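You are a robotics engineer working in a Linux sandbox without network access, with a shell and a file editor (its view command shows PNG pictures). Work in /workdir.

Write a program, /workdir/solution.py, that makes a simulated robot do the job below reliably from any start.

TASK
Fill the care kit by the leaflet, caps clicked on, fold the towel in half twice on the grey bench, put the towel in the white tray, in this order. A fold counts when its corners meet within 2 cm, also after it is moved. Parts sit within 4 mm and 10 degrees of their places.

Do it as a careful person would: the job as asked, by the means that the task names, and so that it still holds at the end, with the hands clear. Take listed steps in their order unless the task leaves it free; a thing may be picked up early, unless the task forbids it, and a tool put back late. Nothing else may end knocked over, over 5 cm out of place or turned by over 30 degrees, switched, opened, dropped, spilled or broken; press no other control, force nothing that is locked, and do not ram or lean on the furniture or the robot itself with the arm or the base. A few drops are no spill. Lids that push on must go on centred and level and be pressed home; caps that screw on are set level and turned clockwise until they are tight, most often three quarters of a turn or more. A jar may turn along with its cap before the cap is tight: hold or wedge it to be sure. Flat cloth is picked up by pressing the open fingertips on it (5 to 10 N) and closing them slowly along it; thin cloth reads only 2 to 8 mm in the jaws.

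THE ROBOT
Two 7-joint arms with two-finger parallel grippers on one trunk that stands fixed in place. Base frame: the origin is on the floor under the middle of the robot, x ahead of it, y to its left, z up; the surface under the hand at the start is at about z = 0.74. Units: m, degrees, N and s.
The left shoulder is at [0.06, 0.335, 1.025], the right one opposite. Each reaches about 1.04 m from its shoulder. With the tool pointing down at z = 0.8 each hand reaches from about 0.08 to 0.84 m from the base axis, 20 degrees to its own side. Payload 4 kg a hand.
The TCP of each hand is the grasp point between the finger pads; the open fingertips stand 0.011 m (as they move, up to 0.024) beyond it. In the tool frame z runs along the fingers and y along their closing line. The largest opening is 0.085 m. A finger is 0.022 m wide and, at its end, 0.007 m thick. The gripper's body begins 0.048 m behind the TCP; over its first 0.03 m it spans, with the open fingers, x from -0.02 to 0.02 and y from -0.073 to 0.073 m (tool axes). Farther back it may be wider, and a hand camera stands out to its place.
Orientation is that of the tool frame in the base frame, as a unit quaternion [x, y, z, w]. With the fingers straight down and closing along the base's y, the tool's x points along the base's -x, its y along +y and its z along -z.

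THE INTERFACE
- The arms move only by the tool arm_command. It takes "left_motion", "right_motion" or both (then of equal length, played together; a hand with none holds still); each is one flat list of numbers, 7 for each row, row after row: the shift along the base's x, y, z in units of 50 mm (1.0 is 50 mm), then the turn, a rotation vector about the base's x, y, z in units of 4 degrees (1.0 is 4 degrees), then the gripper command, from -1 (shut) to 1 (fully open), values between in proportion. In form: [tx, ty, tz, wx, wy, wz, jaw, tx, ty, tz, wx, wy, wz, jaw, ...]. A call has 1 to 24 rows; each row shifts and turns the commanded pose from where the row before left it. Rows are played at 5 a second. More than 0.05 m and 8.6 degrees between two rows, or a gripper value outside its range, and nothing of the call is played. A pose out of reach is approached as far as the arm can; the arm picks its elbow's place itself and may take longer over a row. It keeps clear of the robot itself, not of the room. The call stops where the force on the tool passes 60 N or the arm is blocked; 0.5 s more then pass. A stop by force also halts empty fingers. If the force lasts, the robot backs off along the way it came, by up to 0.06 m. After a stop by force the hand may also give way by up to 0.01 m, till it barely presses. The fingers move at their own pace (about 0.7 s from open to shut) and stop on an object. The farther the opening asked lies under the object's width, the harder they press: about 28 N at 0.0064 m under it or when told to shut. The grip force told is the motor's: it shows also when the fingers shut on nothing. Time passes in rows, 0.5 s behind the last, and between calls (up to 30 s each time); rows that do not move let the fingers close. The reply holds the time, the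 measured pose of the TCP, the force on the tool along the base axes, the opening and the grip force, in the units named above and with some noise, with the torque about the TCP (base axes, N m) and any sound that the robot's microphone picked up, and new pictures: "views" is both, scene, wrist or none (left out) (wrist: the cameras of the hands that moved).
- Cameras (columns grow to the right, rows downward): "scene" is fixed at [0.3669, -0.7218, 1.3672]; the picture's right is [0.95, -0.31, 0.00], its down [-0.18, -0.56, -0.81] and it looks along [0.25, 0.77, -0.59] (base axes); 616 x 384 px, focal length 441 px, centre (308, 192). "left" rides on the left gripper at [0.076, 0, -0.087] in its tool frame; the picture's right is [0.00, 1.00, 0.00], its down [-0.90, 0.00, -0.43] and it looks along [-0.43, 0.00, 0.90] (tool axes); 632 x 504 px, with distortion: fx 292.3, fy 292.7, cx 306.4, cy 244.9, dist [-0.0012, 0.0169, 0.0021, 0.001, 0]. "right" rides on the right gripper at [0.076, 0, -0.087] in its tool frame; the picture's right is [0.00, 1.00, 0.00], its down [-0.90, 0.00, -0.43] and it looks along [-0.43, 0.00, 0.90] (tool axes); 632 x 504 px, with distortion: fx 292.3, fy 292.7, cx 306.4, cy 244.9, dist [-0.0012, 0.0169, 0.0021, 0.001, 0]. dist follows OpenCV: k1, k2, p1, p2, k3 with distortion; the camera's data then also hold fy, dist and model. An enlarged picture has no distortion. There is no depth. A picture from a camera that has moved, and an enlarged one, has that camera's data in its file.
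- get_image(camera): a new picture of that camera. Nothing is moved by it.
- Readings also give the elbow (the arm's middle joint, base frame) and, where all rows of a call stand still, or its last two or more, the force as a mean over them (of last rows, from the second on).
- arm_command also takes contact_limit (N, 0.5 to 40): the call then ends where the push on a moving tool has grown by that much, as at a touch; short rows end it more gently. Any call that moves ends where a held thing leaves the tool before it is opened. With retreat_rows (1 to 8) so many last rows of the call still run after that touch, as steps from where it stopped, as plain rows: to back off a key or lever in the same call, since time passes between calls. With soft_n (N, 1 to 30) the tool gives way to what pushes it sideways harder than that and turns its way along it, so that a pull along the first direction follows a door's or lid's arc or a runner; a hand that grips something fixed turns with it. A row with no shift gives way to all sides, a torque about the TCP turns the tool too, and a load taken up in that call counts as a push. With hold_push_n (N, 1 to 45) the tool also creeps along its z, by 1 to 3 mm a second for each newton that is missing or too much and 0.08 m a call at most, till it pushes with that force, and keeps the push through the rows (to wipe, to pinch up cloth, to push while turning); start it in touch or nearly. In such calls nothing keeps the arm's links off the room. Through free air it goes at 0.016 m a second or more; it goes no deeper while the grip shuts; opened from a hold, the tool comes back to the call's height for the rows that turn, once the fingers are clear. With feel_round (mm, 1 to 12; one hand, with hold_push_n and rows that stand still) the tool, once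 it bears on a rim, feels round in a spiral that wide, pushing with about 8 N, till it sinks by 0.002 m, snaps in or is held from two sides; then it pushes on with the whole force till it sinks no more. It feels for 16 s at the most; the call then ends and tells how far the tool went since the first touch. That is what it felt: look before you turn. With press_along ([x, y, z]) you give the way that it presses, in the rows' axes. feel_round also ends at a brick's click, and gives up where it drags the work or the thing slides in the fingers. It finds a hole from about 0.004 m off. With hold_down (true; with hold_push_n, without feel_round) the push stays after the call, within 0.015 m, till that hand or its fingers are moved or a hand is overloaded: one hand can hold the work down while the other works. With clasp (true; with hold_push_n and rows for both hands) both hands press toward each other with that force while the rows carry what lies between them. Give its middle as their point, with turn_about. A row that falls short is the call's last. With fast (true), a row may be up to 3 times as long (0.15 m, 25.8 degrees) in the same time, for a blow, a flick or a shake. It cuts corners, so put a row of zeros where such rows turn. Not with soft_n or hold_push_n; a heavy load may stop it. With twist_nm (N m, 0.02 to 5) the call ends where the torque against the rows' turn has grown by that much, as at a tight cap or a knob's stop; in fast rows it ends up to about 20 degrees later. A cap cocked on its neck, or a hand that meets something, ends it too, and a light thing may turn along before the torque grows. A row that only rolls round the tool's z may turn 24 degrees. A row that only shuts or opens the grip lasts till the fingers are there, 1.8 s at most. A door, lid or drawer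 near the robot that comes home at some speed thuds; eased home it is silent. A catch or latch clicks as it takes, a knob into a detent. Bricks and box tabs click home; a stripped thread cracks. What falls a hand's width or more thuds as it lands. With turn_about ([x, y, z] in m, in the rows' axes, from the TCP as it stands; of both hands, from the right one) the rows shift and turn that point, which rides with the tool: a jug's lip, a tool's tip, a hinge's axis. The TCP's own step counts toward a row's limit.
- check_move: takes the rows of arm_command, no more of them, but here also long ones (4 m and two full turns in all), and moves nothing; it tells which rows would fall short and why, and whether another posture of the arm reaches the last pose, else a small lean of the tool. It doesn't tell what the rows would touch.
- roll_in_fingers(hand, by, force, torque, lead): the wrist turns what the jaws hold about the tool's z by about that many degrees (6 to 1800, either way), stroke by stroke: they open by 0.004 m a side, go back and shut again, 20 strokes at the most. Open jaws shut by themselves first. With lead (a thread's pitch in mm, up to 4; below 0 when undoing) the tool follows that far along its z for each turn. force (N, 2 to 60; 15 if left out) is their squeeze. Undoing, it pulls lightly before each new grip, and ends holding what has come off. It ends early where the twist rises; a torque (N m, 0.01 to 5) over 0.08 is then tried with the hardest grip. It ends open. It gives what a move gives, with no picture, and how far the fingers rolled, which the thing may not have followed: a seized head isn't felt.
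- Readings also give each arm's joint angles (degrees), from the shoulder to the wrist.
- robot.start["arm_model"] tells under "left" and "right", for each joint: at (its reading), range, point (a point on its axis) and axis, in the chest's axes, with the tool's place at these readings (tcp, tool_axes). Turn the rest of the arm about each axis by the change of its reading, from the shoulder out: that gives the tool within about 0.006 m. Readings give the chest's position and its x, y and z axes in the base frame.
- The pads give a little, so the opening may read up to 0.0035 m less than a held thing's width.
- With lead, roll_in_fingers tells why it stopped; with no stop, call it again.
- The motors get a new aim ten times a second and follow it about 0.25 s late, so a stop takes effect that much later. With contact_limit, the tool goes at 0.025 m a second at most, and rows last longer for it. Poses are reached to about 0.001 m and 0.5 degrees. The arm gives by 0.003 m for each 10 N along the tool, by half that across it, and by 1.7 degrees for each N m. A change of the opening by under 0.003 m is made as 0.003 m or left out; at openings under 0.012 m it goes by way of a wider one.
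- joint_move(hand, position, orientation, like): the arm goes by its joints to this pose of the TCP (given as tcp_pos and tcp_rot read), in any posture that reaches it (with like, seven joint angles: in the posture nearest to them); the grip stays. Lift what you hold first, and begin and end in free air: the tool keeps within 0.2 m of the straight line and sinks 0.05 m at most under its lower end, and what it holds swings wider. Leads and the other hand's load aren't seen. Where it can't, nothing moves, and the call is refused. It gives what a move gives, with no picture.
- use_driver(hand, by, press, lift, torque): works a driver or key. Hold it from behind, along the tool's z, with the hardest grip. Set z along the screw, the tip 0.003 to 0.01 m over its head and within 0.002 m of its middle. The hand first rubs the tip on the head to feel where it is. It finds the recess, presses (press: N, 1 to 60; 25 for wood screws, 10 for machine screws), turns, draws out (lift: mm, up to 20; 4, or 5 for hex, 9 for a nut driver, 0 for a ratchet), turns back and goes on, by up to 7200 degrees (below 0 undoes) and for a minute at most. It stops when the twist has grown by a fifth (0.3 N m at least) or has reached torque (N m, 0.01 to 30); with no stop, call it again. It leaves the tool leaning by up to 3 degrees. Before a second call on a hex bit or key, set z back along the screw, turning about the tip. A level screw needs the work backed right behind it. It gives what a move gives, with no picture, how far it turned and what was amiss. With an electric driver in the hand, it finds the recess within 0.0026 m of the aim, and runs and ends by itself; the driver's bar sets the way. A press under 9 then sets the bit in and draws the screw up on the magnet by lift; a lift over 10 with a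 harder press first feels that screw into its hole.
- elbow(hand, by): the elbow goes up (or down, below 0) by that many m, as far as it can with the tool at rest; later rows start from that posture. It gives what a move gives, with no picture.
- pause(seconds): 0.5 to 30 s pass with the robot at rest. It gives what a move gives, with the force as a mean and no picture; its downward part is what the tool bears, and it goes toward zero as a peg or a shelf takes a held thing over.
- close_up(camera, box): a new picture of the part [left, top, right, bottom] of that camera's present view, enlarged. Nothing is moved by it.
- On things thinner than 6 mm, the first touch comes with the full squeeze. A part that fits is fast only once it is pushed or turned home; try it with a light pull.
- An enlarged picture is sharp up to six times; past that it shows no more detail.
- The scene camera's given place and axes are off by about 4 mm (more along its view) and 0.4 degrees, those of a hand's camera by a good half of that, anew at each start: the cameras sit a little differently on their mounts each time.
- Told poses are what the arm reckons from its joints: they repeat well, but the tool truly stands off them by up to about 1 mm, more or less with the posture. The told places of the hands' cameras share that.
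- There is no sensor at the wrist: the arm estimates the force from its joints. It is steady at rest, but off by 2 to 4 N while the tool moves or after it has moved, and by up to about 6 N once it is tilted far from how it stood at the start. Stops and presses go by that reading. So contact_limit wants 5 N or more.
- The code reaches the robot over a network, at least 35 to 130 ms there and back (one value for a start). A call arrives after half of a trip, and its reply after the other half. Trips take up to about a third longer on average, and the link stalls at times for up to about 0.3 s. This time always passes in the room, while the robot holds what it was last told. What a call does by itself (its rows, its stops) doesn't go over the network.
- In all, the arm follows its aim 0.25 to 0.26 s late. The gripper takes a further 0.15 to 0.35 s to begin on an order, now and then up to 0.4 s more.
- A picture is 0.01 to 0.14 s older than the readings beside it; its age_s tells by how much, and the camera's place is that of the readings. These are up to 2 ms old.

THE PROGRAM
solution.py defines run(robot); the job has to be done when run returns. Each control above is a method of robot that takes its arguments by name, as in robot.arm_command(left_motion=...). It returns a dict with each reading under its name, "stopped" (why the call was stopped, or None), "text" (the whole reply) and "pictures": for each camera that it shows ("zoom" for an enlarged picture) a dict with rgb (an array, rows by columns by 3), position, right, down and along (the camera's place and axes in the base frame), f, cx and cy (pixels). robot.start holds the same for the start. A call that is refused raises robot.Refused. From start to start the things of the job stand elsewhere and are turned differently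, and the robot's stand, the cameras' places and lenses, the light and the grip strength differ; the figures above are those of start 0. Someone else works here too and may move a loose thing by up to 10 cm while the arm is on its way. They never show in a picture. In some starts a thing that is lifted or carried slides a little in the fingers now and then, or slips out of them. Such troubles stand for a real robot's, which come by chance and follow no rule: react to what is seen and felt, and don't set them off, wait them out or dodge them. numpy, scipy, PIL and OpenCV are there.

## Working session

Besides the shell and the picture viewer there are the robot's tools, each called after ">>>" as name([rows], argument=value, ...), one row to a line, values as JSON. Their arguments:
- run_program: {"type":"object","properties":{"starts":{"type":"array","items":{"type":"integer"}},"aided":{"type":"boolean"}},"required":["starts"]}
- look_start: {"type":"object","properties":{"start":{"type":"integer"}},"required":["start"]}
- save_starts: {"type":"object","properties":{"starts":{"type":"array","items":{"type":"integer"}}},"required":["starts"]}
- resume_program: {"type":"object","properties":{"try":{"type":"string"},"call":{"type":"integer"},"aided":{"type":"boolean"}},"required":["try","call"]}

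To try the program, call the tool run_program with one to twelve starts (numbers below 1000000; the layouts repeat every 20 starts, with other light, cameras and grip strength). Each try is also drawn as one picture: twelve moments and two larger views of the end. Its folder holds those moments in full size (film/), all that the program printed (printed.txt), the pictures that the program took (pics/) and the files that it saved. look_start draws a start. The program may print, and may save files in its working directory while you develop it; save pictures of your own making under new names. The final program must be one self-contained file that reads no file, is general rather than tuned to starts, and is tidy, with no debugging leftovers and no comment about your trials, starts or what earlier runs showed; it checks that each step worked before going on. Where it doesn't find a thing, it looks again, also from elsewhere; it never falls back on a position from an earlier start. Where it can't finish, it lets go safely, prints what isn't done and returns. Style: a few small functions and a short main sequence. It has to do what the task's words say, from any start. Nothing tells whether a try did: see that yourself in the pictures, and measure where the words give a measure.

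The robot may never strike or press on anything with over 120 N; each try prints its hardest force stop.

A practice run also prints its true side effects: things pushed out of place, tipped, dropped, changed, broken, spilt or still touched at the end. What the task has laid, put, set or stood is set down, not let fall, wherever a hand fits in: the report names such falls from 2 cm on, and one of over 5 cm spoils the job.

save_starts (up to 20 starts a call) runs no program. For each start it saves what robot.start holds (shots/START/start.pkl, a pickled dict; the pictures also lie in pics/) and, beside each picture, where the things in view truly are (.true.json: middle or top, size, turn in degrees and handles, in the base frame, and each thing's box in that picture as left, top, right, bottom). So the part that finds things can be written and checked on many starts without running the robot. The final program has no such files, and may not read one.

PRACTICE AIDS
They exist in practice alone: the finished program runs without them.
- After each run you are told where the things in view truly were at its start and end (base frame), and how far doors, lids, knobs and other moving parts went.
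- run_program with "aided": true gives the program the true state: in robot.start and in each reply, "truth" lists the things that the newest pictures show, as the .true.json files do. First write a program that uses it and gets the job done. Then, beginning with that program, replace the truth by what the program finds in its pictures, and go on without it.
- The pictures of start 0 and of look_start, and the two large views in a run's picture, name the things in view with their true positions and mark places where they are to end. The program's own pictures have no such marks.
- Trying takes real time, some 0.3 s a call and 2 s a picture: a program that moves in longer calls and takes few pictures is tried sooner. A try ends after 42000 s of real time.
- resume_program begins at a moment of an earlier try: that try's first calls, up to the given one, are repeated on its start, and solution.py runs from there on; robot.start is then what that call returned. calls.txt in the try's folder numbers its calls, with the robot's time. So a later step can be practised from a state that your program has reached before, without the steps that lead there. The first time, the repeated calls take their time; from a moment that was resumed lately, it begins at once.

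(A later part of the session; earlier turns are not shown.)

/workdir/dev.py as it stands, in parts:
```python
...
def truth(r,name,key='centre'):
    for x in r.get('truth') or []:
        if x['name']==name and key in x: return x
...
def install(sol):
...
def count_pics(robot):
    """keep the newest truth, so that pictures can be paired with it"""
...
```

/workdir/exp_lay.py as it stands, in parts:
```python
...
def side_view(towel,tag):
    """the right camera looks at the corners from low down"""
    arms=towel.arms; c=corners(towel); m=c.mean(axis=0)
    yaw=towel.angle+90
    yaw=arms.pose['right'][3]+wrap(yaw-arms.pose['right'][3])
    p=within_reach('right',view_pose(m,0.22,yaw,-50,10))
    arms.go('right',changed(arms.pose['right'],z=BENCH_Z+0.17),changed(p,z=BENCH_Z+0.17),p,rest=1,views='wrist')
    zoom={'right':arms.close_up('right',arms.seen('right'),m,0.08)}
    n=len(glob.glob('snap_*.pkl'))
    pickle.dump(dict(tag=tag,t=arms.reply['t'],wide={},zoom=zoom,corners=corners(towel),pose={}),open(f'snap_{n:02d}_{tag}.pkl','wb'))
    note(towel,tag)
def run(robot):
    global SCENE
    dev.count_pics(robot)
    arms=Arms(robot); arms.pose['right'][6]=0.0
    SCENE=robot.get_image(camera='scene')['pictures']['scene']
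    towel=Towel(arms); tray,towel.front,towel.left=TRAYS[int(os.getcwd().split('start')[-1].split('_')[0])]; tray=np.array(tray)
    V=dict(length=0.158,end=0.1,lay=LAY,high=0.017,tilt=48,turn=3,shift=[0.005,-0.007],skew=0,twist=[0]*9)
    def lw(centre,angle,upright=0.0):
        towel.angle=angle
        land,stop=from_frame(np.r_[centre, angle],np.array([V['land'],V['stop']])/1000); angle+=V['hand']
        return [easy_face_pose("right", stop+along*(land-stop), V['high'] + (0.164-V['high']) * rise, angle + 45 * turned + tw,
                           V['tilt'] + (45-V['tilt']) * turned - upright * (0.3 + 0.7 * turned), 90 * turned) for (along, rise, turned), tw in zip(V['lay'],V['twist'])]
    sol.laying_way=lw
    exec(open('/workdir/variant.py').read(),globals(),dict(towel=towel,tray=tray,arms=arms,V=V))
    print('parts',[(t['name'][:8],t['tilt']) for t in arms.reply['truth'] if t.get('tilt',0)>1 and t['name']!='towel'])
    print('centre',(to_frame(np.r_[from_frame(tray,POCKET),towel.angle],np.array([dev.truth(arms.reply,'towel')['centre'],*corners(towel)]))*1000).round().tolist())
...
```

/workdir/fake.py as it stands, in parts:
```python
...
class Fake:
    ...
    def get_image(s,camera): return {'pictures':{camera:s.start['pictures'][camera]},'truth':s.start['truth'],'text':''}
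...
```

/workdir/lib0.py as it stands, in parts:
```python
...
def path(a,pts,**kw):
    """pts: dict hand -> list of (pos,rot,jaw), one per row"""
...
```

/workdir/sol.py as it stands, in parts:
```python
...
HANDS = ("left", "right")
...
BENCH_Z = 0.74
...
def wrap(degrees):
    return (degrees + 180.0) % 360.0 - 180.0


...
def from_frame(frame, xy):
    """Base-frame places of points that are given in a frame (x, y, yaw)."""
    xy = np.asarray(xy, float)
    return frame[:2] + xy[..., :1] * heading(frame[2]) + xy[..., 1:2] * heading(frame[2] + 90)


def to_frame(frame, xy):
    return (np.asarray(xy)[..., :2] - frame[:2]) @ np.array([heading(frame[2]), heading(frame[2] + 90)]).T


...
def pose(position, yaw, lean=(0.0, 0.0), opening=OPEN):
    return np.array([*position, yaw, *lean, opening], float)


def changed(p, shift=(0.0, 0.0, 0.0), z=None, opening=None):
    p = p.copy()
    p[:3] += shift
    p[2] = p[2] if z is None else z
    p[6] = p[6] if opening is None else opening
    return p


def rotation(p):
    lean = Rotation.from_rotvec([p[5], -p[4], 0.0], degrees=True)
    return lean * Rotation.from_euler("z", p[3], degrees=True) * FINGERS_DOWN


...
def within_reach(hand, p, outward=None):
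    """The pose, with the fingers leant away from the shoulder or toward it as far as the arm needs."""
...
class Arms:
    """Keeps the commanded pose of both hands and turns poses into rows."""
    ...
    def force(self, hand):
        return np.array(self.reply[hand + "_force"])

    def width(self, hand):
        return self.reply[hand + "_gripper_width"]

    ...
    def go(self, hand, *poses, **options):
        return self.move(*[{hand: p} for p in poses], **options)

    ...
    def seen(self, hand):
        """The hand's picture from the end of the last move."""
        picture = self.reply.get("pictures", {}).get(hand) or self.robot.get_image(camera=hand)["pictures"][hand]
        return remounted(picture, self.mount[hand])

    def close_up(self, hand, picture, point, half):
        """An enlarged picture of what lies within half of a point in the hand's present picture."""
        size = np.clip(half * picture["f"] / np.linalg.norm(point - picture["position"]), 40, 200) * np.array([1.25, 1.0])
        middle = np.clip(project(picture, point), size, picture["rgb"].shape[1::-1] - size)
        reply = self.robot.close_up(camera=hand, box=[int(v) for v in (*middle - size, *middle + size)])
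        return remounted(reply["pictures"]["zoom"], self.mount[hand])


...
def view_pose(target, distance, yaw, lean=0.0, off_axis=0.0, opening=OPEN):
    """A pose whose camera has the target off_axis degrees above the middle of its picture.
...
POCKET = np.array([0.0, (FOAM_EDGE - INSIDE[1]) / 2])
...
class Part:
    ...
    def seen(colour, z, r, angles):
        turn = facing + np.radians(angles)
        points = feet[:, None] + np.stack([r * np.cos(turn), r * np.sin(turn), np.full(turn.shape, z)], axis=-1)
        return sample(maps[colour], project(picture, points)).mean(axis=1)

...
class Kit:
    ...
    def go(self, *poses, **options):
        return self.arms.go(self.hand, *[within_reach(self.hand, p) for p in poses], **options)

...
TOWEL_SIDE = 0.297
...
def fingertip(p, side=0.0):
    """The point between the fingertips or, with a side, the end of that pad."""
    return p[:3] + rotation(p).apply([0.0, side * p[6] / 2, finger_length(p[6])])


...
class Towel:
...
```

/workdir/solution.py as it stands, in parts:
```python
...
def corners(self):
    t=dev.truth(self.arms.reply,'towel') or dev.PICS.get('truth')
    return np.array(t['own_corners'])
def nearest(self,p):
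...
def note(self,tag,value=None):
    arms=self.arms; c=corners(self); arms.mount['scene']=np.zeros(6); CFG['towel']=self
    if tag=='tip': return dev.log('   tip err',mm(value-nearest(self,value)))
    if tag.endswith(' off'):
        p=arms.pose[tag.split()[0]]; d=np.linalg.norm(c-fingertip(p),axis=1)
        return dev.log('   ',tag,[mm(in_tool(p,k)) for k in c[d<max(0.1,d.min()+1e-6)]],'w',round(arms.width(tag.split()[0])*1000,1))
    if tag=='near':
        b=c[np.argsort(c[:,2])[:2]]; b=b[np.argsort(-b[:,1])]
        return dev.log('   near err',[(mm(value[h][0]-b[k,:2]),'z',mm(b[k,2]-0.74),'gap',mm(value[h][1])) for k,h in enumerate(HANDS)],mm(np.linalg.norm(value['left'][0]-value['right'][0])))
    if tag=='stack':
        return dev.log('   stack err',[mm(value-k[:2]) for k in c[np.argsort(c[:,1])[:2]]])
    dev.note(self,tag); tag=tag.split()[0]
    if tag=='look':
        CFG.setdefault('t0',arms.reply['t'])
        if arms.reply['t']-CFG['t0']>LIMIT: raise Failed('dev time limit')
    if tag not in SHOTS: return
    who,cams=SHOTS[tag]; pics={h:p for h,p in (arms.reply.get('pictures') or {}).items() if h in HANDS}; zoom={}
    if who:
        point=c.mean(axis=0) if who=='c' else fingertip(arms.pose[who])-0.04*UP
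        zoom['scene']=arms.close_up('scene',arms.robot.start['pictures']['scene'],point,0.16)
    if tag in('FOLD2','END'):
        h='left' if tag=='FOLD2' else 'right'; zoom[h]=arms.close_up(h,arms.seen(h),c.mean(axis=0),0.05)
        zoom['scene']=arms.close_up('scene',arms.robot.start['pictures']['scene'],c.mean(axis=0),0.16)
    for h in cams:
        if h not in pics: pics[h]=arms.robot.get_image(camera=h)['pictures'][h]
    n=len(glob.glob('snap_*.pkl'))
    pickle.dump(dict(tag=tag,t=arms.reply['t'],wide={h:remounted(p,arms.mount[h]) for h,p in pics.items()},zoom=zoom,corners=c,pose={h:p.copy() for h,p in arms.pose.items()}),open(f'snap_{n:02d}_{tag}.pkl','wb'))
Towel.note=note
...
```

```bash
cd /workdir; for s in 321 323 324 328 320 330; do echo == $s; sed -n '/^FOLD2/,$p' runs/070_start$s/log.txt | grep "off \[\|edge\|neat\|in tray" | cut -c1-170; done; python3 z2.py 5 380 '070_323,324,328,321:offered:scene' '070_323,324,328,321:offered|combed:right:w' '070_323,324,328,321:passed:scene'  '070_323,324,328,321:laid:scene' >/dev/null; args=""; for s in 323 324 328 321; do args="$args 070_$s:offered:right:w 070_$s:combed:right:w 070_$s:passed:scene 070_$s:laid:scene 070_$s:END:scene"; done; python3 z2.py 5 380 $args
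```

```text
== 321
   neat [157.0, 162.0] 0.023 0.906
   edge 0.0 overhang 0.044 0.029
    left off [[-36, -3, -34], [-38, 3, -31], [-43, 6, -33], [-27, -7, -35]] w 4.3
    right off [[-25, 0, -13], [-22, -1, -15], [-23, -2, -20], [-28, 5, -11]] w 4.3
   neat [152.0, 168.0] 0.0224 0.873
in tray [[-71, 71], [-68, 69], [-72, 68], [-68, 69]]
Not done: put the towel in the tray (the towel does not lie neatly in the tray).
== 323
   neat [159.0, 165.0] 0.0231 0.884
   edge 0.0 overhang 0.045 0.025
    left off [[-37, -16, -35], [-34, 2, -32], [-41, 12, -36], [-26, -17, 2]] w 4.0
    right off [[-24, 14, -20], [-24, 1, -25], [-27, -1, -21], [-5, 15, 1]] w 4.4
   neat [155.0, 160.0] 0.0217 0.874
in tray [[-79, 77], [-78, 73], [-73, 75], [-61, 55]]
== 324
   neat [154.0, 155.0] 0.022 0.921
   edge -0.003 overhang 0.043 0.024
    left off [[-38, -3, -37], [-41, -2, -38], [-44, -1, -33], [-37, -8, -33]] w 4.5
    right off [[-31, 3, -15], [-31, -5, -17], [-24, -3, -21], [-37, 11, -13]] w 4.5
   neat [151.0, 159.0] 0.022 0.915
in tray [[-86, -66], [-86, -61], [-80, -64], [-71, -55]]
Not done: put the towel in the tray (the towel does not lie neatly in the tray).
== 328
   neat [153.0, 158.0] 0.0214 0.885
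   edge 0.0 overhang 0.049 0.023
    left off [[-38, -6, -46], [-47, 0, -39], [-44, 3, -39], [-28, -24, -10]] w 4.7
    right off [[-38, 3, -22], [-27, -1, -27], [-29, -4, -23], [-11, 14, -13]] w 4.4
   neat [156.0, 158.0] 0.0226 0.915
in tray [[-92, -73], [-84, -74], [-84, -67], [-61, -73]]
== 320
   neat [158.0, 159.0] 0.0225 0.894
   edge 0.0 overhang 0.04 0.025
    left off [[-43, -1, -36], [-42, 5, -36], [-40, 11, -30], [-38, -7, -32]] w 4.5
    right off [[-25, 0, -20], [-23, -1, -19], [-18, -2, -17], [-23, 1, -18]] w 3.8
   neat [154.0, 161.0] 0.0224 0.906
in tray [[71, -71], [67, -70], [63, -66], [70, -71]]
== 330
   neat [160.0, 161.0] 0.0226 0.88
   edge 0.0 overhang 0.041 0.023
    left off [[-35, 2, -36], [-44, 8, -33], [-40, 8, -36], [-37, -4, -24]] w 4.0
    right off [[-27, 0, -15], [-24, -1, -23], [-25, -4, -19], [-17, 1, -19]] w 4.4
   neat [160.0, 165.0] 0.0235 0.892
in tray [[-71, 76], [-77, 74], [-71, 76], [-76, 65]]
20
```

View /workdir/viz/a.png

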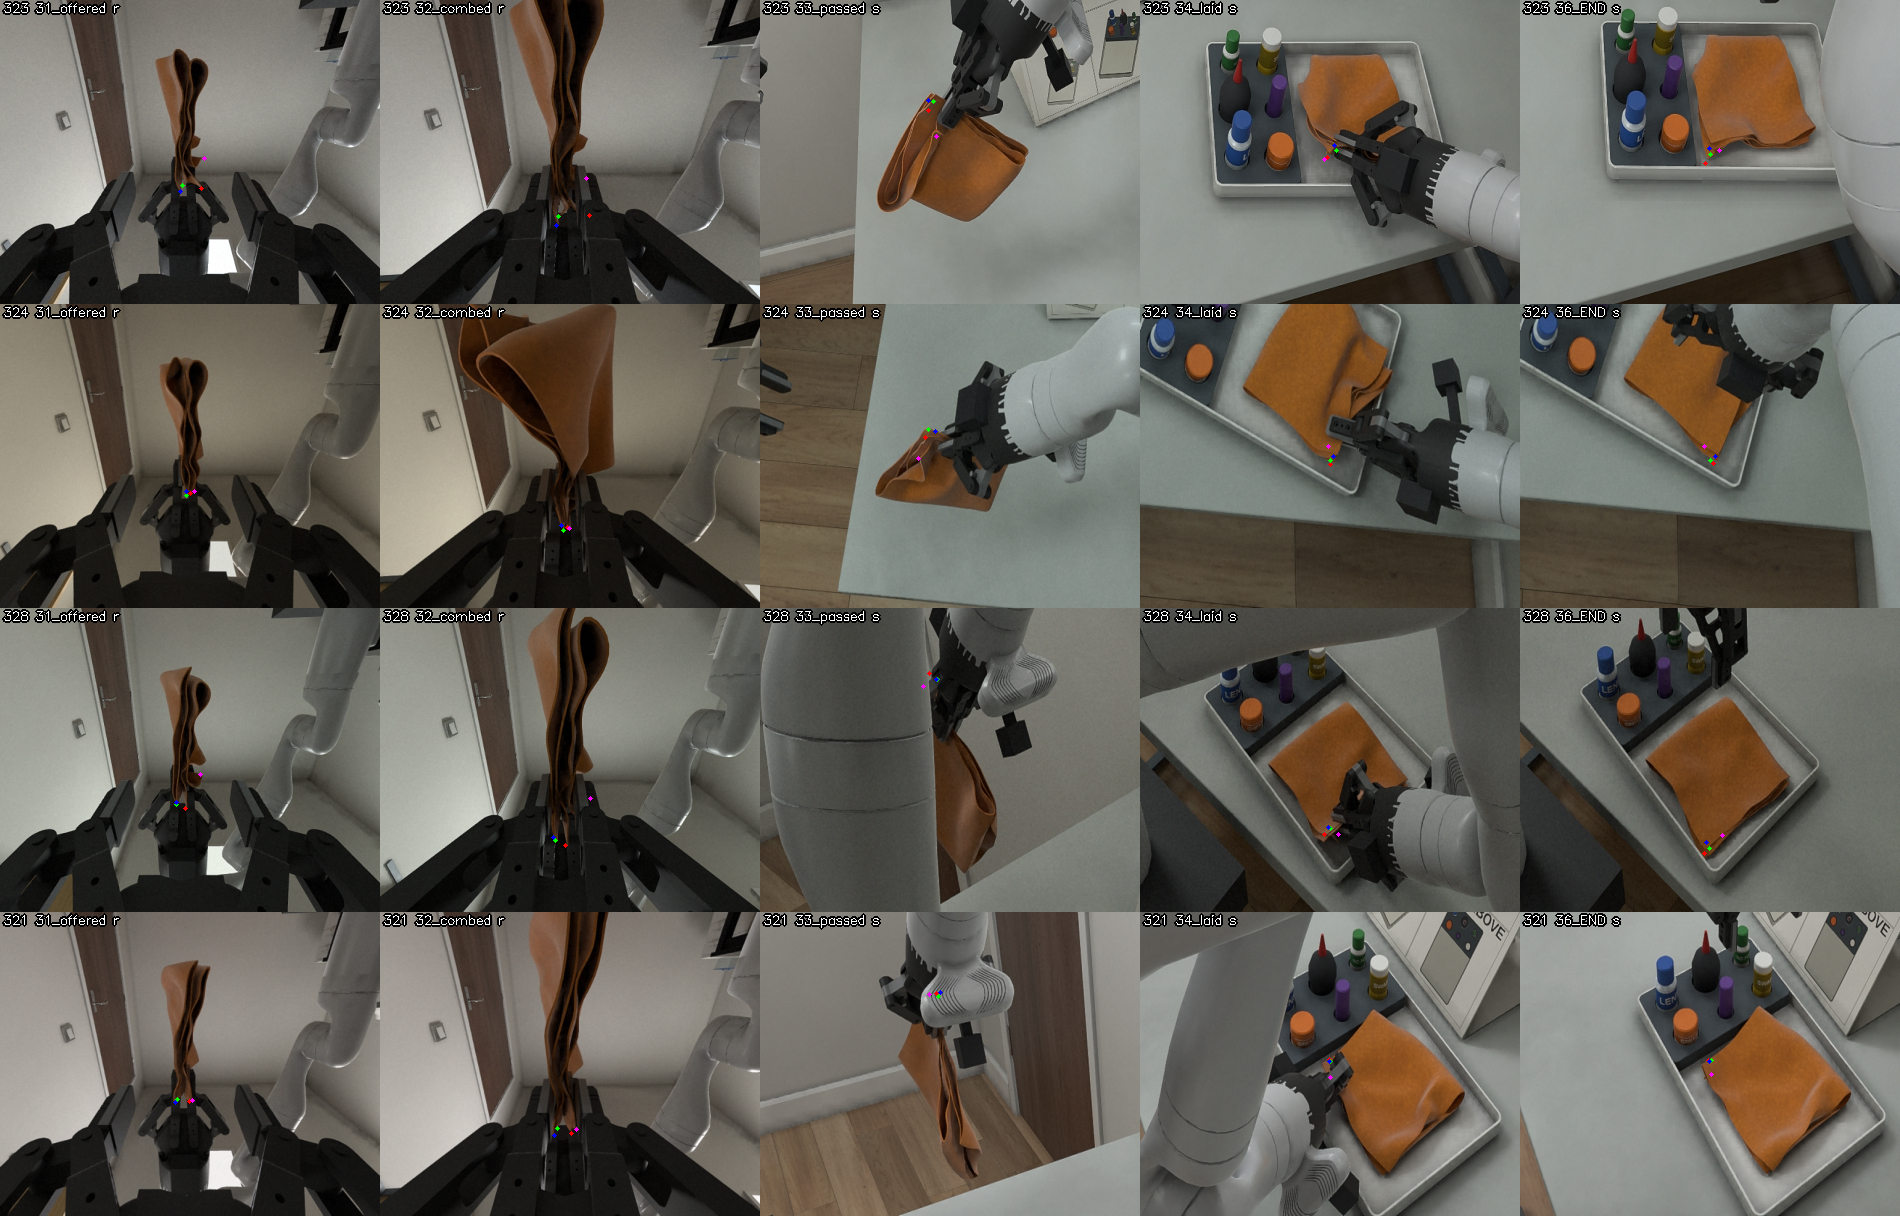

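```bash
cd /workdir; for s in 324 321; do echo == $s; sed -n '/^FOLD2/,$p' runs/070_start$s/log.txt | cut -c1-200 | head -50; done; python3 z2.py 6 320 '070_320,322,325,326,327,330,331:combed:right:w' '070_324:combed:scene' '070_324:offered:scene' '070_321:END:right' '070_323,328,324,321:gripped:left:w' 
```

```text
== 324
FOLD2      t531.8 real1488 stop=None |l [0.464, 0.12, 0.953] F[0.2, -1.0, -1.0] w85.1 |r [0.48, -0.549, 1.02] F[-0.9, 0.8, 1.3] w84.8
      [[388, 90, 4], [394, 84, 4], [394, 87, 6], [389, 90, 1]] 0.27 0.778
   corner [([388.0, 85.0], 94, 0.78)]
   neat [154.0, 155.0] 0.022 0.921
  tray [ 0.4  0.  -0.2] 0.91
slid       t545.4 real1527 stop=None |l [0.444, 0.314, 0.837] F[0.1, 0.9, -1.7] w85.1 |r [0.48, -0.549, 1.02] F[0.0, 0.8, 0.4] w85.1
      [[394, 388, -23], [390, 391, -20], [387, 387, -12], [394, 380, -27]] 0.25 0.768
find       t547.2 real1529 stop=None |l [0.397, 0.368, 0.952] F[1.2, -0.7, -0.7] w85.1 |r [0.48, -0.549, 1.02] F[-0.3, 0.2, 0.8] w85.1
      [[394, 388, -23], [390, 391, -20], [387, 387, -12], [394, 380, -27]] 0.25 0.768
   edge -0.003 overhang 0.043 0.024
under      t556.0 real1538 stop=None |l [0.429, 0.366, 0.783] F[0.3, 3.6, -0.1] w79.4 |r [0.48, -0.55, 1.02] F[-0.6, 0.2, 1.6] w85.1
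      [[394, 400, 7], [391, 400, 8], [388, 395, 7], [395, 398, 1]] 0.26 0.768
gripped    t560.6 real1552 stop=None |l [0.43, 0.387, 0.751] F[-0.2, 2.9, 4.7] w4.5 |r [0.48, -0.549, 1.02] F[-0.6, 0.2, 1.5] w85.1
      [[393, 399, 10], [390, 400, 11], [387, 395, 10], [394, 397, 4]] 0.26 0.768
    left off [[-38, -3, -37], [-41, -2, -38], [-44, -1, -33], [-37, -8, -33]] w 4.5
offered    t574.4 real1609 stop=None |l [0.416, 0.137, 1.015] F[0.3, 0.7, -1.9] w3.8 |r [0.418, 0.02, 0.965] F[-1.8, 1.1, 0.3] w70.1
      [[410, 98, 279], [415, 96, 280], [415, 94, 273], [405, 99, 277]] 0.08 1.023
combed     t579.5 real1633 stop=None |l [0.416, 0.137, 1.015] F[0.7, 0.4, -1.2] w3.8 |r [0.418, 0.092, 0.99] F[-1.5, 1.2, 0.8] w16.3
      [[415, 100, 283], [418, 98, 283], [419, 94, 274], [413, 99, 283]] 0.1 1.025
    right off [[-31, 3, -15], [-31, -5, -17], [-24, -3, -21], [-37, 11, -13]] w 4.5
both       t583.8 real1660 stop=None |l [0.417, 0.155, 1.059] F[2.7, 3.9, 0.1] w3.8 |r [0.418, 0.105, 1.072] F[-3.8, -1.4, 1.3] w4.5
      [[414, 135, 349], [422, 132, 350], [420, 125, 346], [405, 140, 351]] 0.12 1.091
passed     t588.1 real1682 stop=None |l [0.415, 0.302, 1.151] F[1.9, 2.5, 1.3] w30.1 |r [0.418, 0.106, 1.071] F[-1.7, -0.1, 2.0] w4.5
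      [[414, 136, 349], [422, 133, 349], [421, 125, 346], [394, 142, 344]] 0.12 1.089
way -21 0 0
overtray   t593.4 real1706 stop=None |l [0.416, 0.302, 1.151] F[1.8, 2.6, 1.4] w30.1 |r [0.566, -0.368, 1.037] F[-0.8, 0.5, 0.9] w4.5
      [[549, -342, 315], [559, -341, 315], [560, -348, 312], [530, -344, 310]] 0.12 1.055
laid       t599.5 real1740 stop=None |l [0.415, 0.302, 1.151] F[1.6, 3.0, 0.7] w30.1 |r [0.381, -0.431, 0.775] F[-2.5, 0.0, 5.9] w4.5
      [[352, -414, 30], [355, -412, 35], [359, -416, 36], [373, -419, 5]] 0.23 0.792
off        t603.9 real1755 stop=None |l [0.415, 0.302, 1.151] F[1.6, 2.6, 0.3] w30.1 |r [0.368, -0.465, 0.874] F[-0.2, 0.4, 1.9] w18.2
      [[347, -415, 27], [349, -411, 27], [353, -416, 30], [365, -411, 5]] 0.25 0.791
END        t606.7 real1758 stop=None |l [0.415, 0.302, 1.151] F[2.0, 3.0, 0.0] w30.1 |r [0.408, -0.367, 0.951] F[0.1, -1.5, 0.6] w85.1
      [[347, -415, 27], [349, -411, 27], [353, -416, 30], [365, -411, 5]] 0.25 0.791
   neat [151.0, 159.0] 0.022 0.915
in tray [[-86, -66], [-86, -61], [-80, -64], [-71, -55]]
Not done: put the towel in the tray (the towel does not lie neatly in the tray).
== 321
FOLD2      t558.7 real1507 stop=None |l [0.445, 0.114, 0.952] F[0.9, 0.2, -0.1] w85.3 |r [0.48, -0.549, 1.02] F[-0.8, 0.0, -0.3] w85.3
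      [[372, 85, 7], [375, 83, 8], [375, 77, 11], [368, 90, 1]] 0.27 0.773
   corner [([373.0, 74.0], 99, 0.63)]
   neat [157.0, 162.0] 0.023 0.906
  tray [-0.6 -0.3  0. ] 0.9
slid       t572.1 real1539 stop=None |l [0.43, 0.316, 0.837] F[2.0, 1.2, -0.2] w85.3 |r [0.479, -0.549, 1.02] F[1.5, 0.9, -0.3] w85.3
      [[384, 394, -10], [381, 392, -7], [376, 393, -5], [389, 379, -30]] 0.26 0.768
find       t574.0 real1541 stop=None |l [0.384, 0.369, 0.952] F[0.4, 0.6, -0.5] w85.3 |r [0.48, -0.549, 1.02] F[0.9, 0.0, 1.1] w85.3
      [[384, 394, -10], [381, 392, -7], [376, 393, -5], [389, 379, -30]] 0.26 0.768
   edge 0.0 overhang 0.044 0.029
under      t582.9 real1550 stop=None |l [0.418, 0.367, 0.783] F[3.2, 1.1, 0.6] w79.1 |r [0.48, -0.549, 1.02] F[0.3, 0.9, -1.7] w85.3
      [[383, 396, 9], [381, 394, 10], [376, 395, 12], [392, 400, 4]] 0.26 0.768
gripped    t587.7 real1565 stop=None |l [0.419, 0.388, 0.751] F[-0.6, -0.3, 5.3] w4.3 |r [0.48, -0.549, 1.02] F[0.8, 1.8, -1.9] w85.3
      [[383, 396, 9], [381, 392, 14], [376, 393, 17], [392, 399, 5]] 0.26 0.768
    left off [[-36, -3, -34], [-38, 3, -31], [-43, 6, -33], [-27, -7, -35]] w 4.3
offered    t601.5 real1621 stop=None |l [0.401, 0.139, 1.015] F[1.1, 0.2, -0.8] w4.3 |r [0.4, 0.021, 0.964] F[0.1, -0.7, 0.2] w69.9
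      [[395, 103, 277], [408, 102, 273], [411, 97, 273], [391, 109, 280]] 0.08 1.023
combed     t606.6 real1641 stop=None |l [0.401, 0.138, 1.015] F[0.8, -0.3, -0.6] w4.3 |r [0.4, 0.091, 0.99] F[2.4, -1.3, -1.4] w15.7
      [[395, 102, 277], [405, 101, 272], [407, 96, 273], [391, 108, 280]] 0.08 1.022
    right off [[-25, 0, -13], [-22, -1, -15], [-23, -2, -20], [-28, 5, -11]] w 4.3
both       t611.1 real1666 stop=None |l [0.401, 0.156, 1.059] F[-2.4, 1.5, -1.2] w4.3 |r [0.401, 0.105, 1.073] F[2.2, -1.4, -0.1] w4.3
      [[401, 132, 344], [402, 128, 343], [403, 125, 346], [396, 135, 343]] 0.1 1.086
passed     t615.5 real1683 stop=None |l [0.401, 0.304, 1.152] F[0.4, 1.8, 0.0] w30.5 |r [0.4, 0.106, 1.071] F[0.0, -0.3, -2.9] w4.3
      [[400, 133, 342], [400, 129, 341], [402, 125, 345], [392, 136, 342]] 0.1 1.085
way -90 -90 0
overtray   t622.7 real1715 stop=None |l [0.401, 0.303, 1.152] F[1.9, 1.4, 0.2] w30.5 |r [0.598, -0.521, 1.036] F[0.3, -0.4, -1.5] w4.3
      [[616, -502, 307], [614, -505, 306], [612, -509, 310], [614, -494, 306]] 0.11 1.05
laid       t629.1 real1746 stop=None |l [0.401, 0.303, 1.152] F[2.1, 0.9, -0.3] w30.5 |r [0.467, -0.388, 0.774] F[-2.1, -1.5, 10.7] w4.3
      [[469, -361, 39], [469, -364, 39], [466, -366, 43], [467, -367, 18]] 0.23 0.783
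off        t634.3 real1763 stop=None |l [0.401, 0.303, 1.151] F[1.9, 0.4, -0.8] w30.5 |r [0.437, -0.41, 0.869] F[-0.2, 0.1, -1.0] w18.1
      [[465, -356, 30], [468, -358, 30], [464, -359, 33], [468, -358, 7]] 0.24 0.779
END        t637.8 real1766 stop=None |l [0.401, 0.303, 1.152] F[1.4, 0.1, 0.0] w30.5 |r [0.536, -0.377, 0.95] F[-0.6, -0.6, 1.3] w85.3
      [[465, -356, 30], [468, -358, 30], [464, -359, 33], [468, -358, 7]] 0.24 0.779
   neat [152.0, 168.0] 0.0224 0.873
in tray [[-71, 71], [-68, 69], [-72, 68], [-68, 69]]
Not done: put the towel in the tray (the towel does not lie neatly in the tray).
30
```

View /workdir/viz/a.png

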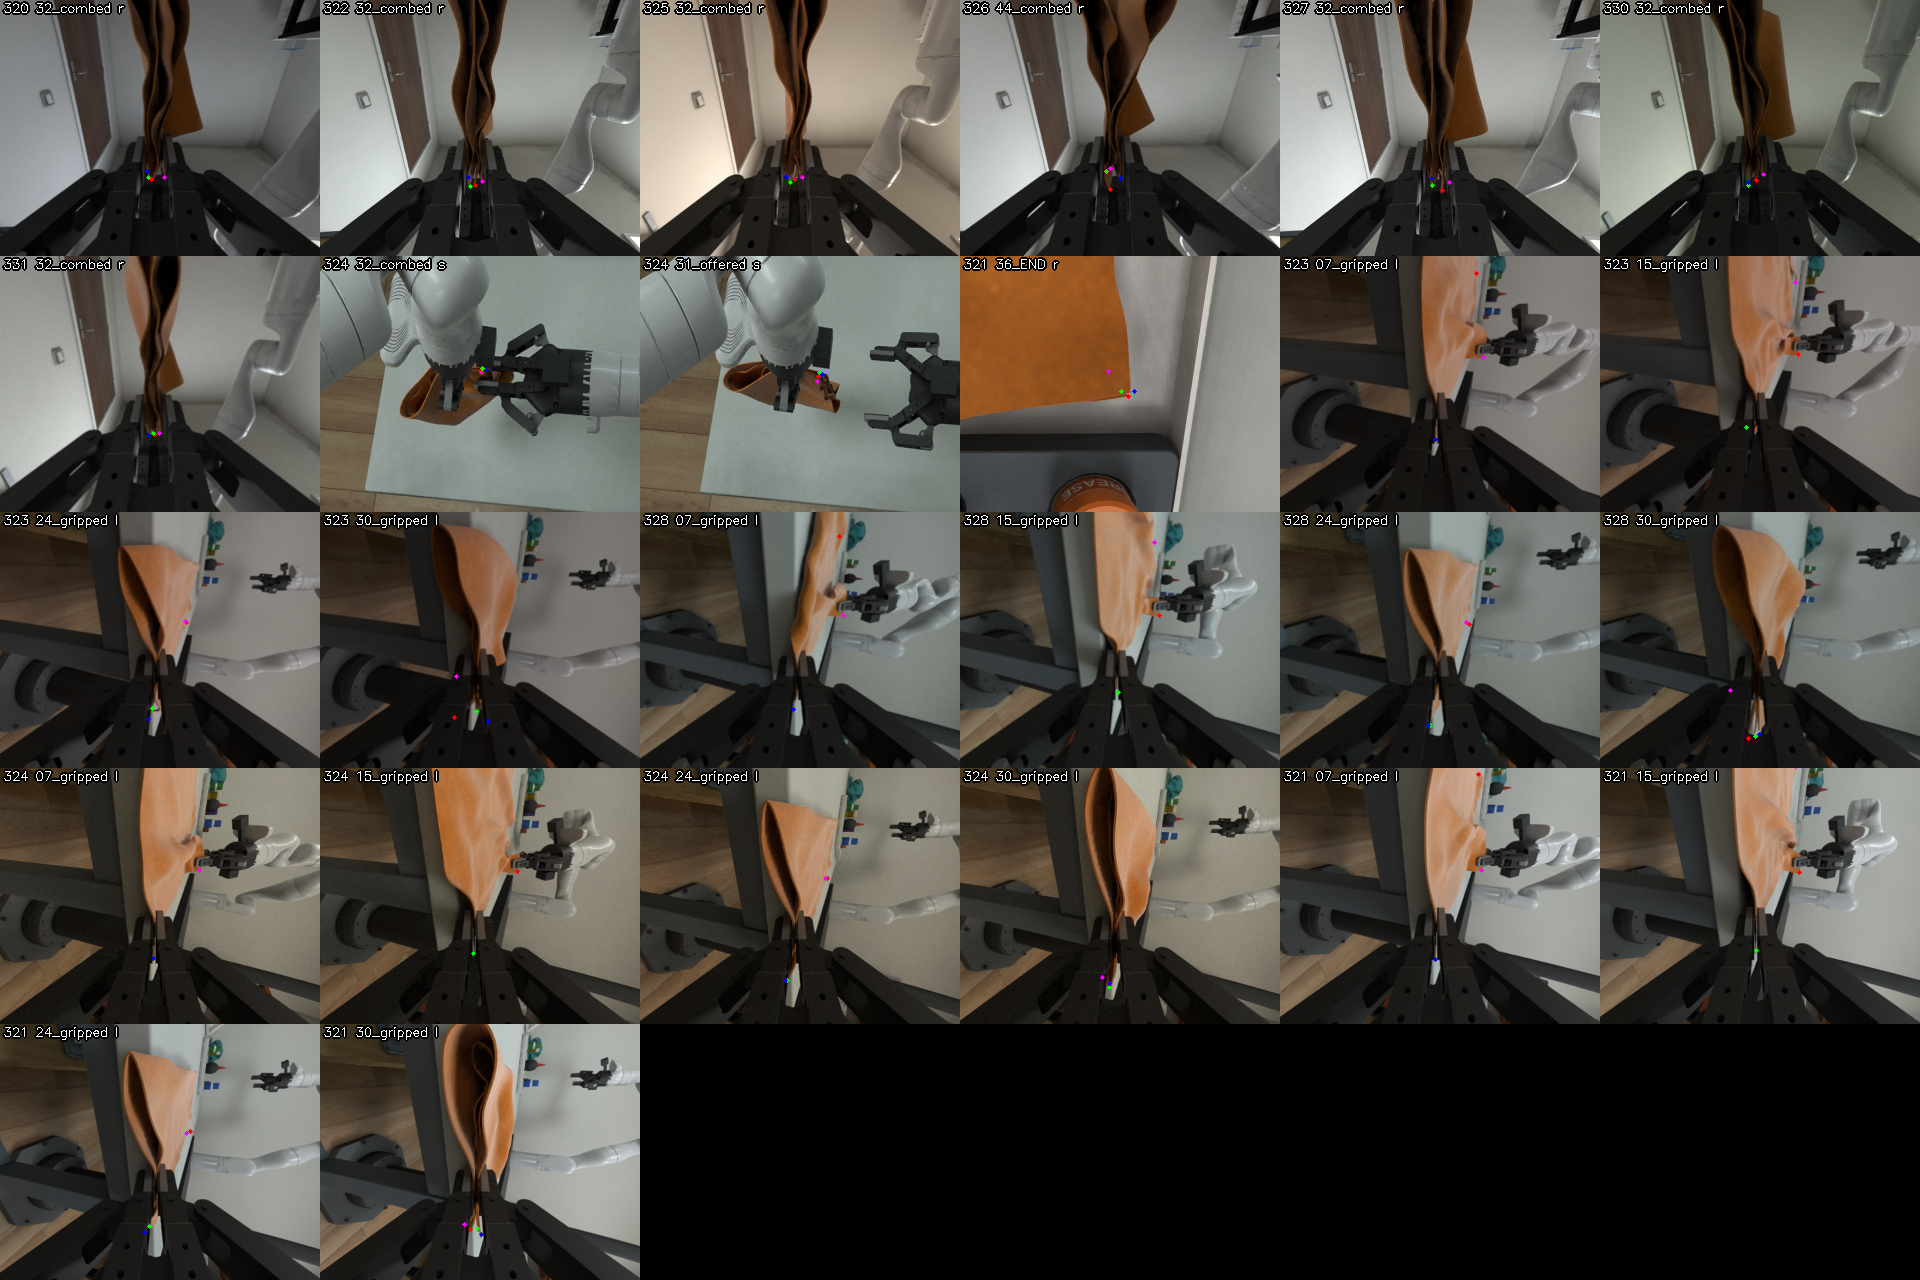

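```bash
cd /workdir; for s in 321 323 324 328; do echo == $s; tail -38 runs/070_start$s/calls.txt | cut -c1-70 | tr '\n' ';' | sed 's/arm_command/ac/g; s/  */ /g'; echo; grep -h "^bench\|^survey" runs/070_start$s/log.txt; done
```

```text
== 321
251 570.9 s ac;252 572.1 s ac;253 574.0 s ac;254 579.2 s ac;255 582.9 s ac;256 586.7 s ac;257 587.7 s ac;258 587.8 s get_image;259 593.3 s ac;260 594.8 s ac;261 600.7 s ac;262 601.5 s ac;263 601.6 s close_up;264 601.8 s get_image;265 603.4 s ac;266 605.2 s ac;267 606.6 s ac;268 606.8 s close_up;269 606.9 s get_image;270 608.3 s ac;271 611.1 s ac;272 612.8 s ac;273 614.2 s ac;274 615.5 s ac;275 615.7 s close_up;276 615.8 s check_move;277 621.5 s ac;278 622.7 s ac;279 628.3 s ac;280 629.1 s ac;281 629.3 s close_up;282 630.9 s ac;283 633.1 s ac;284 634.3 s ac;285 635.2 s ac;286 637.8 s ac;287 638.0 s close_up;288 638.1 s close_up;
survey [0.5367, -0.3714, 0.4372] [-0.3 -0.6  3.   4.1 -1.9  2.2] 0.97
bench [0.2481, 0.3603, -0.0542] [-0.4  0.1 -2.4 -2.4 -1.7  1.2] 0.95
== 323
231 504.1 s ac;232 505.4 s ac;233 507.2 s ac;234 512.4 s ac;235 515.9 s ac;236 519.5 s ac;237 520.5 s ac;238 520.5 s get_image;239 525.9 s ac;240 527.2 s ac;241 532.6 s ac;242 534.0 s ac;243 534.1 s close_up;244 534.2 s get_image;245 535.8 s ac;246 541.5 s ac;247 542.9 s ac;248 542.9 s close_up;249 543.0 s get_image;250 544.9 s ac;251 547.4 s ac;252 548.7 s ac;253 550.8 s ac;254 552.8 s ac;255 552.8 s close_up;256 552.9 s check_move;257 558.4 s ac;258 559.6 s ac;259 565.0 s ac;260 565.8 s ac;261 565.8 s close_up;262 567.4 s ac;263 568.7 s ac;264 569.9 s ac;265 570.8 s ac;266 573.4 s ac;267 573.5 s close_up;268 573.6 s close_up;
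survey [0.5312, -0.417, 346.3225] [ 0.2 -0.4  1.3 -2.4  2.  -0.4] 0.97
bench [0.3481, 0.3103, 0.1282] [-0.6  2.5 -2.6 -0.8 -1.  -0.2] 0.95
== 324
242 540.3 s ac;243 544.2 s ac;244 545.4 s ac;245 547.2 s ac;246 552.4 s ac;247 556.0 s ac;248 559.6 s ac;249 560.6 s ac;250 560.9 s get_image;251 566.3 s ac;252 567.7 s ac;253 573.6 s ac;254 574.4 s ac;255 574.5 s close_up;256 574.6 s get_image;257 576.2 s ac;258 578.0 s ac;259 579.5 s ac;260 579.5 s close_up;261 579.7 s get_image;262 581.1 s ac;263 583.8 s ac;264 585.2 s ac;265 586.7 s ac;266 588.1 s ac;267 588.2 s close_up;268 588.4 s check_move;269 593.4 s ac;270 598.8 s ac;271 599.5 s ac;272 599.6 s close_up;273 601.3 s ac;274 602.7 s ac;275 603.9 s ac;276 604.6 s ac;277 606.7 s ac;278 606.8 s close_up;279 606.9 s close_up;
survey [0.4711, -0.3339, 338.8976] [ 0.2 -0.3 -0.9 -3.4  1.2  0.4] 0.97
bench [0.2971, 0.3599, 0.0377] [ 1.1 -2.8 -0.8 -1.1  0.7 -0.6] 0.96
== 328
249 554.9 s ac;250 558.7 s ac;251 559.8 s ac;252 561.6 s ac;253 567.0 s ac;254 570.6 s ac;255 574.3 s ac;256 575.3 s ac;257 575.4 s get_image;258 580.8 s ac;259 582.2 s ac;260 587.5 s ac;261 588.3 s ac;262 588.4 s close_up;263 588.5 s get_image;264 590.1 s ac;265 595.9 s ac;266 597.2 s ac;267 597.3 s close_up;268 597.4 s get_image;269 599.2 s ac;270 601.8 s ac;271 603.4 s ac;272 604.8 s ac;273 606.1 s ac;274 606.2 s close_up;275 606.3 s check_move;276 611.2 s ac;277 616.6 s ac;278 617.4 s ac;279 617.5 s close_up;280 619.1 s ac;281 620.4 s ac;282 621.6 s ac;283 622.4 s ac;284 624.3 s ac;285 624.4 s close_up;286 624.5 s close_up;
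survey [0.3451, -0.428, 350.0356] [ 1.7 -1.  -2.1  1.9 -1.9  1.2] 0.97
bench [0.1994, 0.3083, 0.0789] [-2.4 -1.  -0.8 -1.3 -0.3  0.1] 0.91
```

```bash
cd /workdir; grep -h "^combed" runs/070_start*/log.txt | cut -c1-190; cat > exp_lab.py <<'E'
import sys; sys.path.insert(0,'/workdir')
import os, sol, dev, json, pickle, glob, copy, re
from sol import *
dev.install(sol)
mm=lambda v:(np.asarray(v)*1000).round().astype(int).tolist()
def corners(self):
    t=dev.truth(self.arms.reply,'towel') or dev.PICS.get('truth')
    return np.array(t['own_corners'])
def in_tool(p,c): return rotation(p).inv().apply(c-fingertip(p))
def snap(self,tag,zoom={},wide={}):
    n=len(glob.glob('snap_*.pkl'))
    pickle.dump(dict(tag=tag,t=self.arms.reply['t'],wide=wide,zoom=zoom,corners=corners(self),pose={h:p.copy() for h,p in self.arms.pose.items()}),open(f'snap_{n:02d}_{tag}.pkl','wb'))
SHOTS={}
def note(self,tag,value=None):
    arms=self.arms; c=corners(self); arms.mount['scene']=np.zeros(6)
    if tag.endswith(' off'):
        h=tag.split()[0]; return print('  ',tag,mm(in_tool(arms.pose[h],c[[3,0,1,2]])),'w',round(arms.width(h)*1000,1))
    if tag in ('find',): return
    d=np.linalg.norm(c[:,None]-c,axis=-1).max()
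    print(tag,'z',mm(c[[3,0,1,2],2]-0.74),'rel',mm(to_frame(np.r_[c[3,:2],getattr(self,'angle',0.0)],c[:3])),'max',round(d*1000),'F',[round(float(np.linalg.norm(arms.force(h)))) for h in HANDS])
    if tag not in SHOTS: return
    zoom={};wide={}
    for h in SHOTS[tag]:
        if h=='scene': zoom[h]=arms.close_up('scene',SCENE,c.mean(axis=0),0.16)
        else: wide[h]=zoom[h]=arms.robot.get_image(camera=h)['pictures'][h]
    snap(self,tag,zoom,wide)
Towel.note=note
real_way=sol.laying_way
def side_view(towel,tag,turn=90,lean=-50):
    """the right camera looks at the corners from low down"""
    arms=towel.arms; c=corners(towel); m=c.mean(axis=0)
    yaw=arms.pose['right'][3]+wrap(towel.angle+turn-arms.pose['right'][3])
    p=within_reach('right',view_pose(m,0.22,yaw,lean,10))
    arms.go('right',changed(arms.pose['right'],z=BENCH_Z+0.17),changed(p,z=BENCH_Z+0.17),p,rest=1,views='wrist')
    snap(towel,tag,{'right':arms.close_up('right',arms.seen('right'),m,0.08)})
    note(towel,tag)
def run(robot):
    global SCENE
    dev.count_pics(robot)
    arms=Arms(robot)
    for h in HANDS:
        if arms.width(h)<0.008: arms.pose[h][6]=0.0
    SCENE=robot.get_image(camera='scene')['pictures']['scene']
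    s=int(os.getcwd().split('start')[-1].split('_')[0])
    log=open(sorted(f for f in glob.glob(f'/workdir/runs/*_start{s}/log.txt') if 'bench [' in open(f).read())[0]).read()
    tray=np.array(eval(re.findall(r'^survey (\[.*?\])',log,re.M)[-1])); corner=np.array(eval(re.findall(r'^bench (\[.*?\])',log,re.M)[-1]))
    for h,k in(('right','survey'),('left','bench')):
        arms.mount[h]=np.array(re.findall(rf'^{k} \[.*?\] \[(.*?)\]',log,re.M)[-1].split(),float)/1000
    towel=Towel(arms); towel.front,towel.left=from_frame(corner,[0.0,-0.15])[0],from_frame(corner,[0.12,0.0])[1]
    towel.spot=np.array([np.clip(0.36,towel.front+0.035,towel.front+0.085)+TOWEL_SIDE/2,towel.left-0.17])
    w=re.findall(r'^way (\S+)',log,re.M); towel.angle=float(w[-1]) if w else 0.0
    env=dict(globals(),towel=towel,tray=tray,arms=arms,robot=robot)
    exec(open('/workdir/variant.py').read(),env)
    print('parts',[(t['name'][:8],t['tilt']) for t in arms.reply['truth'] if t.get('tilt',0)>1 and t['name']!='towel'])
    print('in tray',mm(to_frame(tray,corners(towel))-POCKET))
E
cp exp_lab.py solution.py; cat > variant.py <<'E'
note(towel,'END')
side_view(towel,'side',90)
side_view(towel,'side2',170,-45)
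E
```

```text
combed     t597.1 real1602 stop=None |l [0.468, 0.188, 1.013] F[-0.4, 0.9, -0.5] w3.8 |r [0.471, 0.139, 0.991] F[-1.1, 2.3, -0.5] w16.3
combed     t606.6 real1641 stop=None |l [0.401, 0.138, 1.015] F[0.8, -0.3, -0.6] w4.3 |r [0.4, 0.091, 0.99] F[2.4, -1.3, -1.4] w15.7
combed     t561.9 real1589 stop=None |l [0.418, 0.088, 1.014] F[1.0, 0.4, 0.6] w4.5 |r [0.418, 0.041, 0.99] F[-0.8, 2.1, -1.4] w13.4
combed     t542.9 real1594 stop=None |l [0.469, 0.088, 1.014] F[-0.2, 0.2, -2.4] w4.0 |r [0.467, 0.04, 0.99] F[1.0, 0.4, 0.0] w16.0
combed     t579.5 real1633 stop=None |l [0.416, 0.137, 1.015] F[0.7, 0.4, -1.2] w3.8 |r [0.418, 0.092, 0.99] F[-1.5, 1.2, 0.8] w16.3
combed     t613.3 real1672 stop=None |l [0.399, 0.086, 1.014] F[0.4, 1.1, -1.9] w4.0 |r [0.4, 0.041, 0.99] F[2.7, 2.3, -0.6] w15.6
combed     t718.3 real2120 stop=None |l [0.468, 0.238, 1.015] F[1.1, -0.4, 2.3] w4.0 |r [0.468, 0.189, 0.991] F[-2.8, 1.2, 1.5] w16.0
combed     t582.0 real1654 stop=None |l [0.518, 0.038, 1.014] F[0.0, 0.8, -0.4] w4.3 |r [0.518, -0.011, 0.991] F[-0.5, 0.4, -0.2] w15.9
combed     t597.2 real1655 stop=None |l [0.402, 0.087, 1.015] F[-0.9, 2.7, -0.9] w4.4 |r [0.399, 0.04, 0.99] F[-0.9, -4.2, -1.7] w16.1
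combed     t614.7 real1684 stop=None |l [0.401, 0.036, 1.014] F[1.3, -0.8, 0.7] w4.0 |r [0.399, -0.011, 0.991] F[-0.8, -0.2, 1.2] w16.4
combed     t576.8 real1671 stop=None |l [0.4, 0.038, 1.015] F[0.9, 1.4, 0.5] w4.1 |r [0.4, -0.009, 0.991] F[-0.3, 3.0, -0.4] w15.9
```

>>> resume_program(try="070_start321", call=284, aided=true)

```text
start 321: the program ran to its end; ended at 646 s after 5 calls; force stops 0; side effects: none; picture: runs/071_start321/film.png
truly, at the start (base frame, m): white tray middle [0.536, -0.372, 0.751], turned 1.0 degrees; lens mist bottle middle [0.596, -0.367, 0.781], turned 1.0 degrees; black dust blower middle [0.482, -0.37, 0.79], turned 1.0 degrees; anti-fog dropper middle [0.477, -0.43, 0.774], turned 1.0 degrees; seal grease pot middle [0.537, -0.43, 0.761], turned 1.0 degrees; purple lens brush middle [0.597, -0.429, 0.773], turned 1.0 degrees; yellow swab tube middle [0.543, -0.368, 0.775], turned 1.0 degrees; blue mist cap middle [0.471, -0.486, 0.756], turned 1.0 degrees; green dropper cap middle [0.605, -0.485, 0.754], turned 1.0 degrees; orange grease lid middle [0.518, -0.486, 0.749], turned 1.0 degrees; purple brush cap middle [0.565, -0.486, 0.757], turned 1.0 degrees; towel middle [0.494, 0.056, 0.768], its own corners [[0.596, 0.022, 0.742], [0.56, 0.118, 0.741], [0.413, 0.06, 0.742], [0.461, -0.016, 0.741]], 29% lying open; grey bench top [0.648, -0.286, 0.74], turned 90.0 degrees; white tray top [0.537, -0.427, 0.744], turned 1.0 degrees; teal t-shirt middle [0.658, -0.806, 0.772], its own corners (two of the hem, then the upper outer ends) [[0.643, -0.72, 0.742], [0.661, -0.797, 0.741], [0.559, -0.854, 0.741], [0.732, -0.749, 0.741]], the middle of its top edge [0.63, -0.896, 0.742], 21% lying open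; care kit leaflet middle [0.772, -0.202, 0.873], turned -91.0 degrees
truly, at the end (base frame, m): white tray middle [0.536, -0.372, 0.751], turned 0.0 degrees; lens mist bottle middle [0.47, -0.249, 0.783], turned 2.0 degrees; black dust blower middle [0.536, -0.249, 0.792], turned 0.0 degrees; anti-fog dropper middle [0.6, -0.247, 0.776], turned -4.0 degrees; seal grease pot middle [0.471, -0.303, 0.763], turned 1.0 degrees; purple lens brush middle [0.536, -0.305, 0.775], turned 2.0 degrees; yellow swab tube middle [0.6, -0.302, 0.777], turned 0.0 degrees; blue mist cap middle [0.47, -0.249, 0.812], turned 0.0 degrees; green dropper cap middle [0.6, -0.247, 0.8], turned -2.0 degrees; orange grease lid middle [0.471, -0.303, 0.78], turned 0.0 degrees; purple brush cap middle [0.536, -0.305, 0.795], turned -1.0 degrees; towel middle [0.539, -0.414, 0.754], its own corners [[0.465, -0.356, 0.77], [0.468, -0.358, 0.77], [0.464, -0.359, 0.773], [0.468, -0.358, 0.747]], 24% lying open; grey bench top [0.648, -0.286, 0.74], turned 90.0 degrees; white tray top [0.536, -0.427, 0.744], turned 0.0 degrees; care kit leaflet middle [0.772, -0.202, 0.873], turned -91.0 degrees; teal t-shirt middle [0.658, -0.806, 0.772], its own corners (two of the hem, then the upper outer ends) [[0.643, -0.72, 0.742], [0.661, -0.797, 0.741], [0.559, -0.854, 0.741], [0.732, -0.749, 0.741]], the middle of its top edge [0.63, -0.896, 0.742], 21% lying open
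END z [7, 30, 30, 33] rel [[-2, -3], [0, 0], [1, -4]] max 26 F [2, 1]
side z [7, 30, 30, 33] rel [[-2, -3], [0, 0], [1, -4]] max 26 F [2, 3]
side2 z [7, 30, 30, 33] rel [[-2, -3], [0, 0], [1, -4]] max 26 F [3, 1]
parts []
in tray [[-72, 71], [-69, 69], [-73, 68], [-69, 69]]
```

```bash
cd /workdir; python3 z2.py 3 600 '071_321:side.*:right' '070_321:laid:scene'
```

```text
3
```

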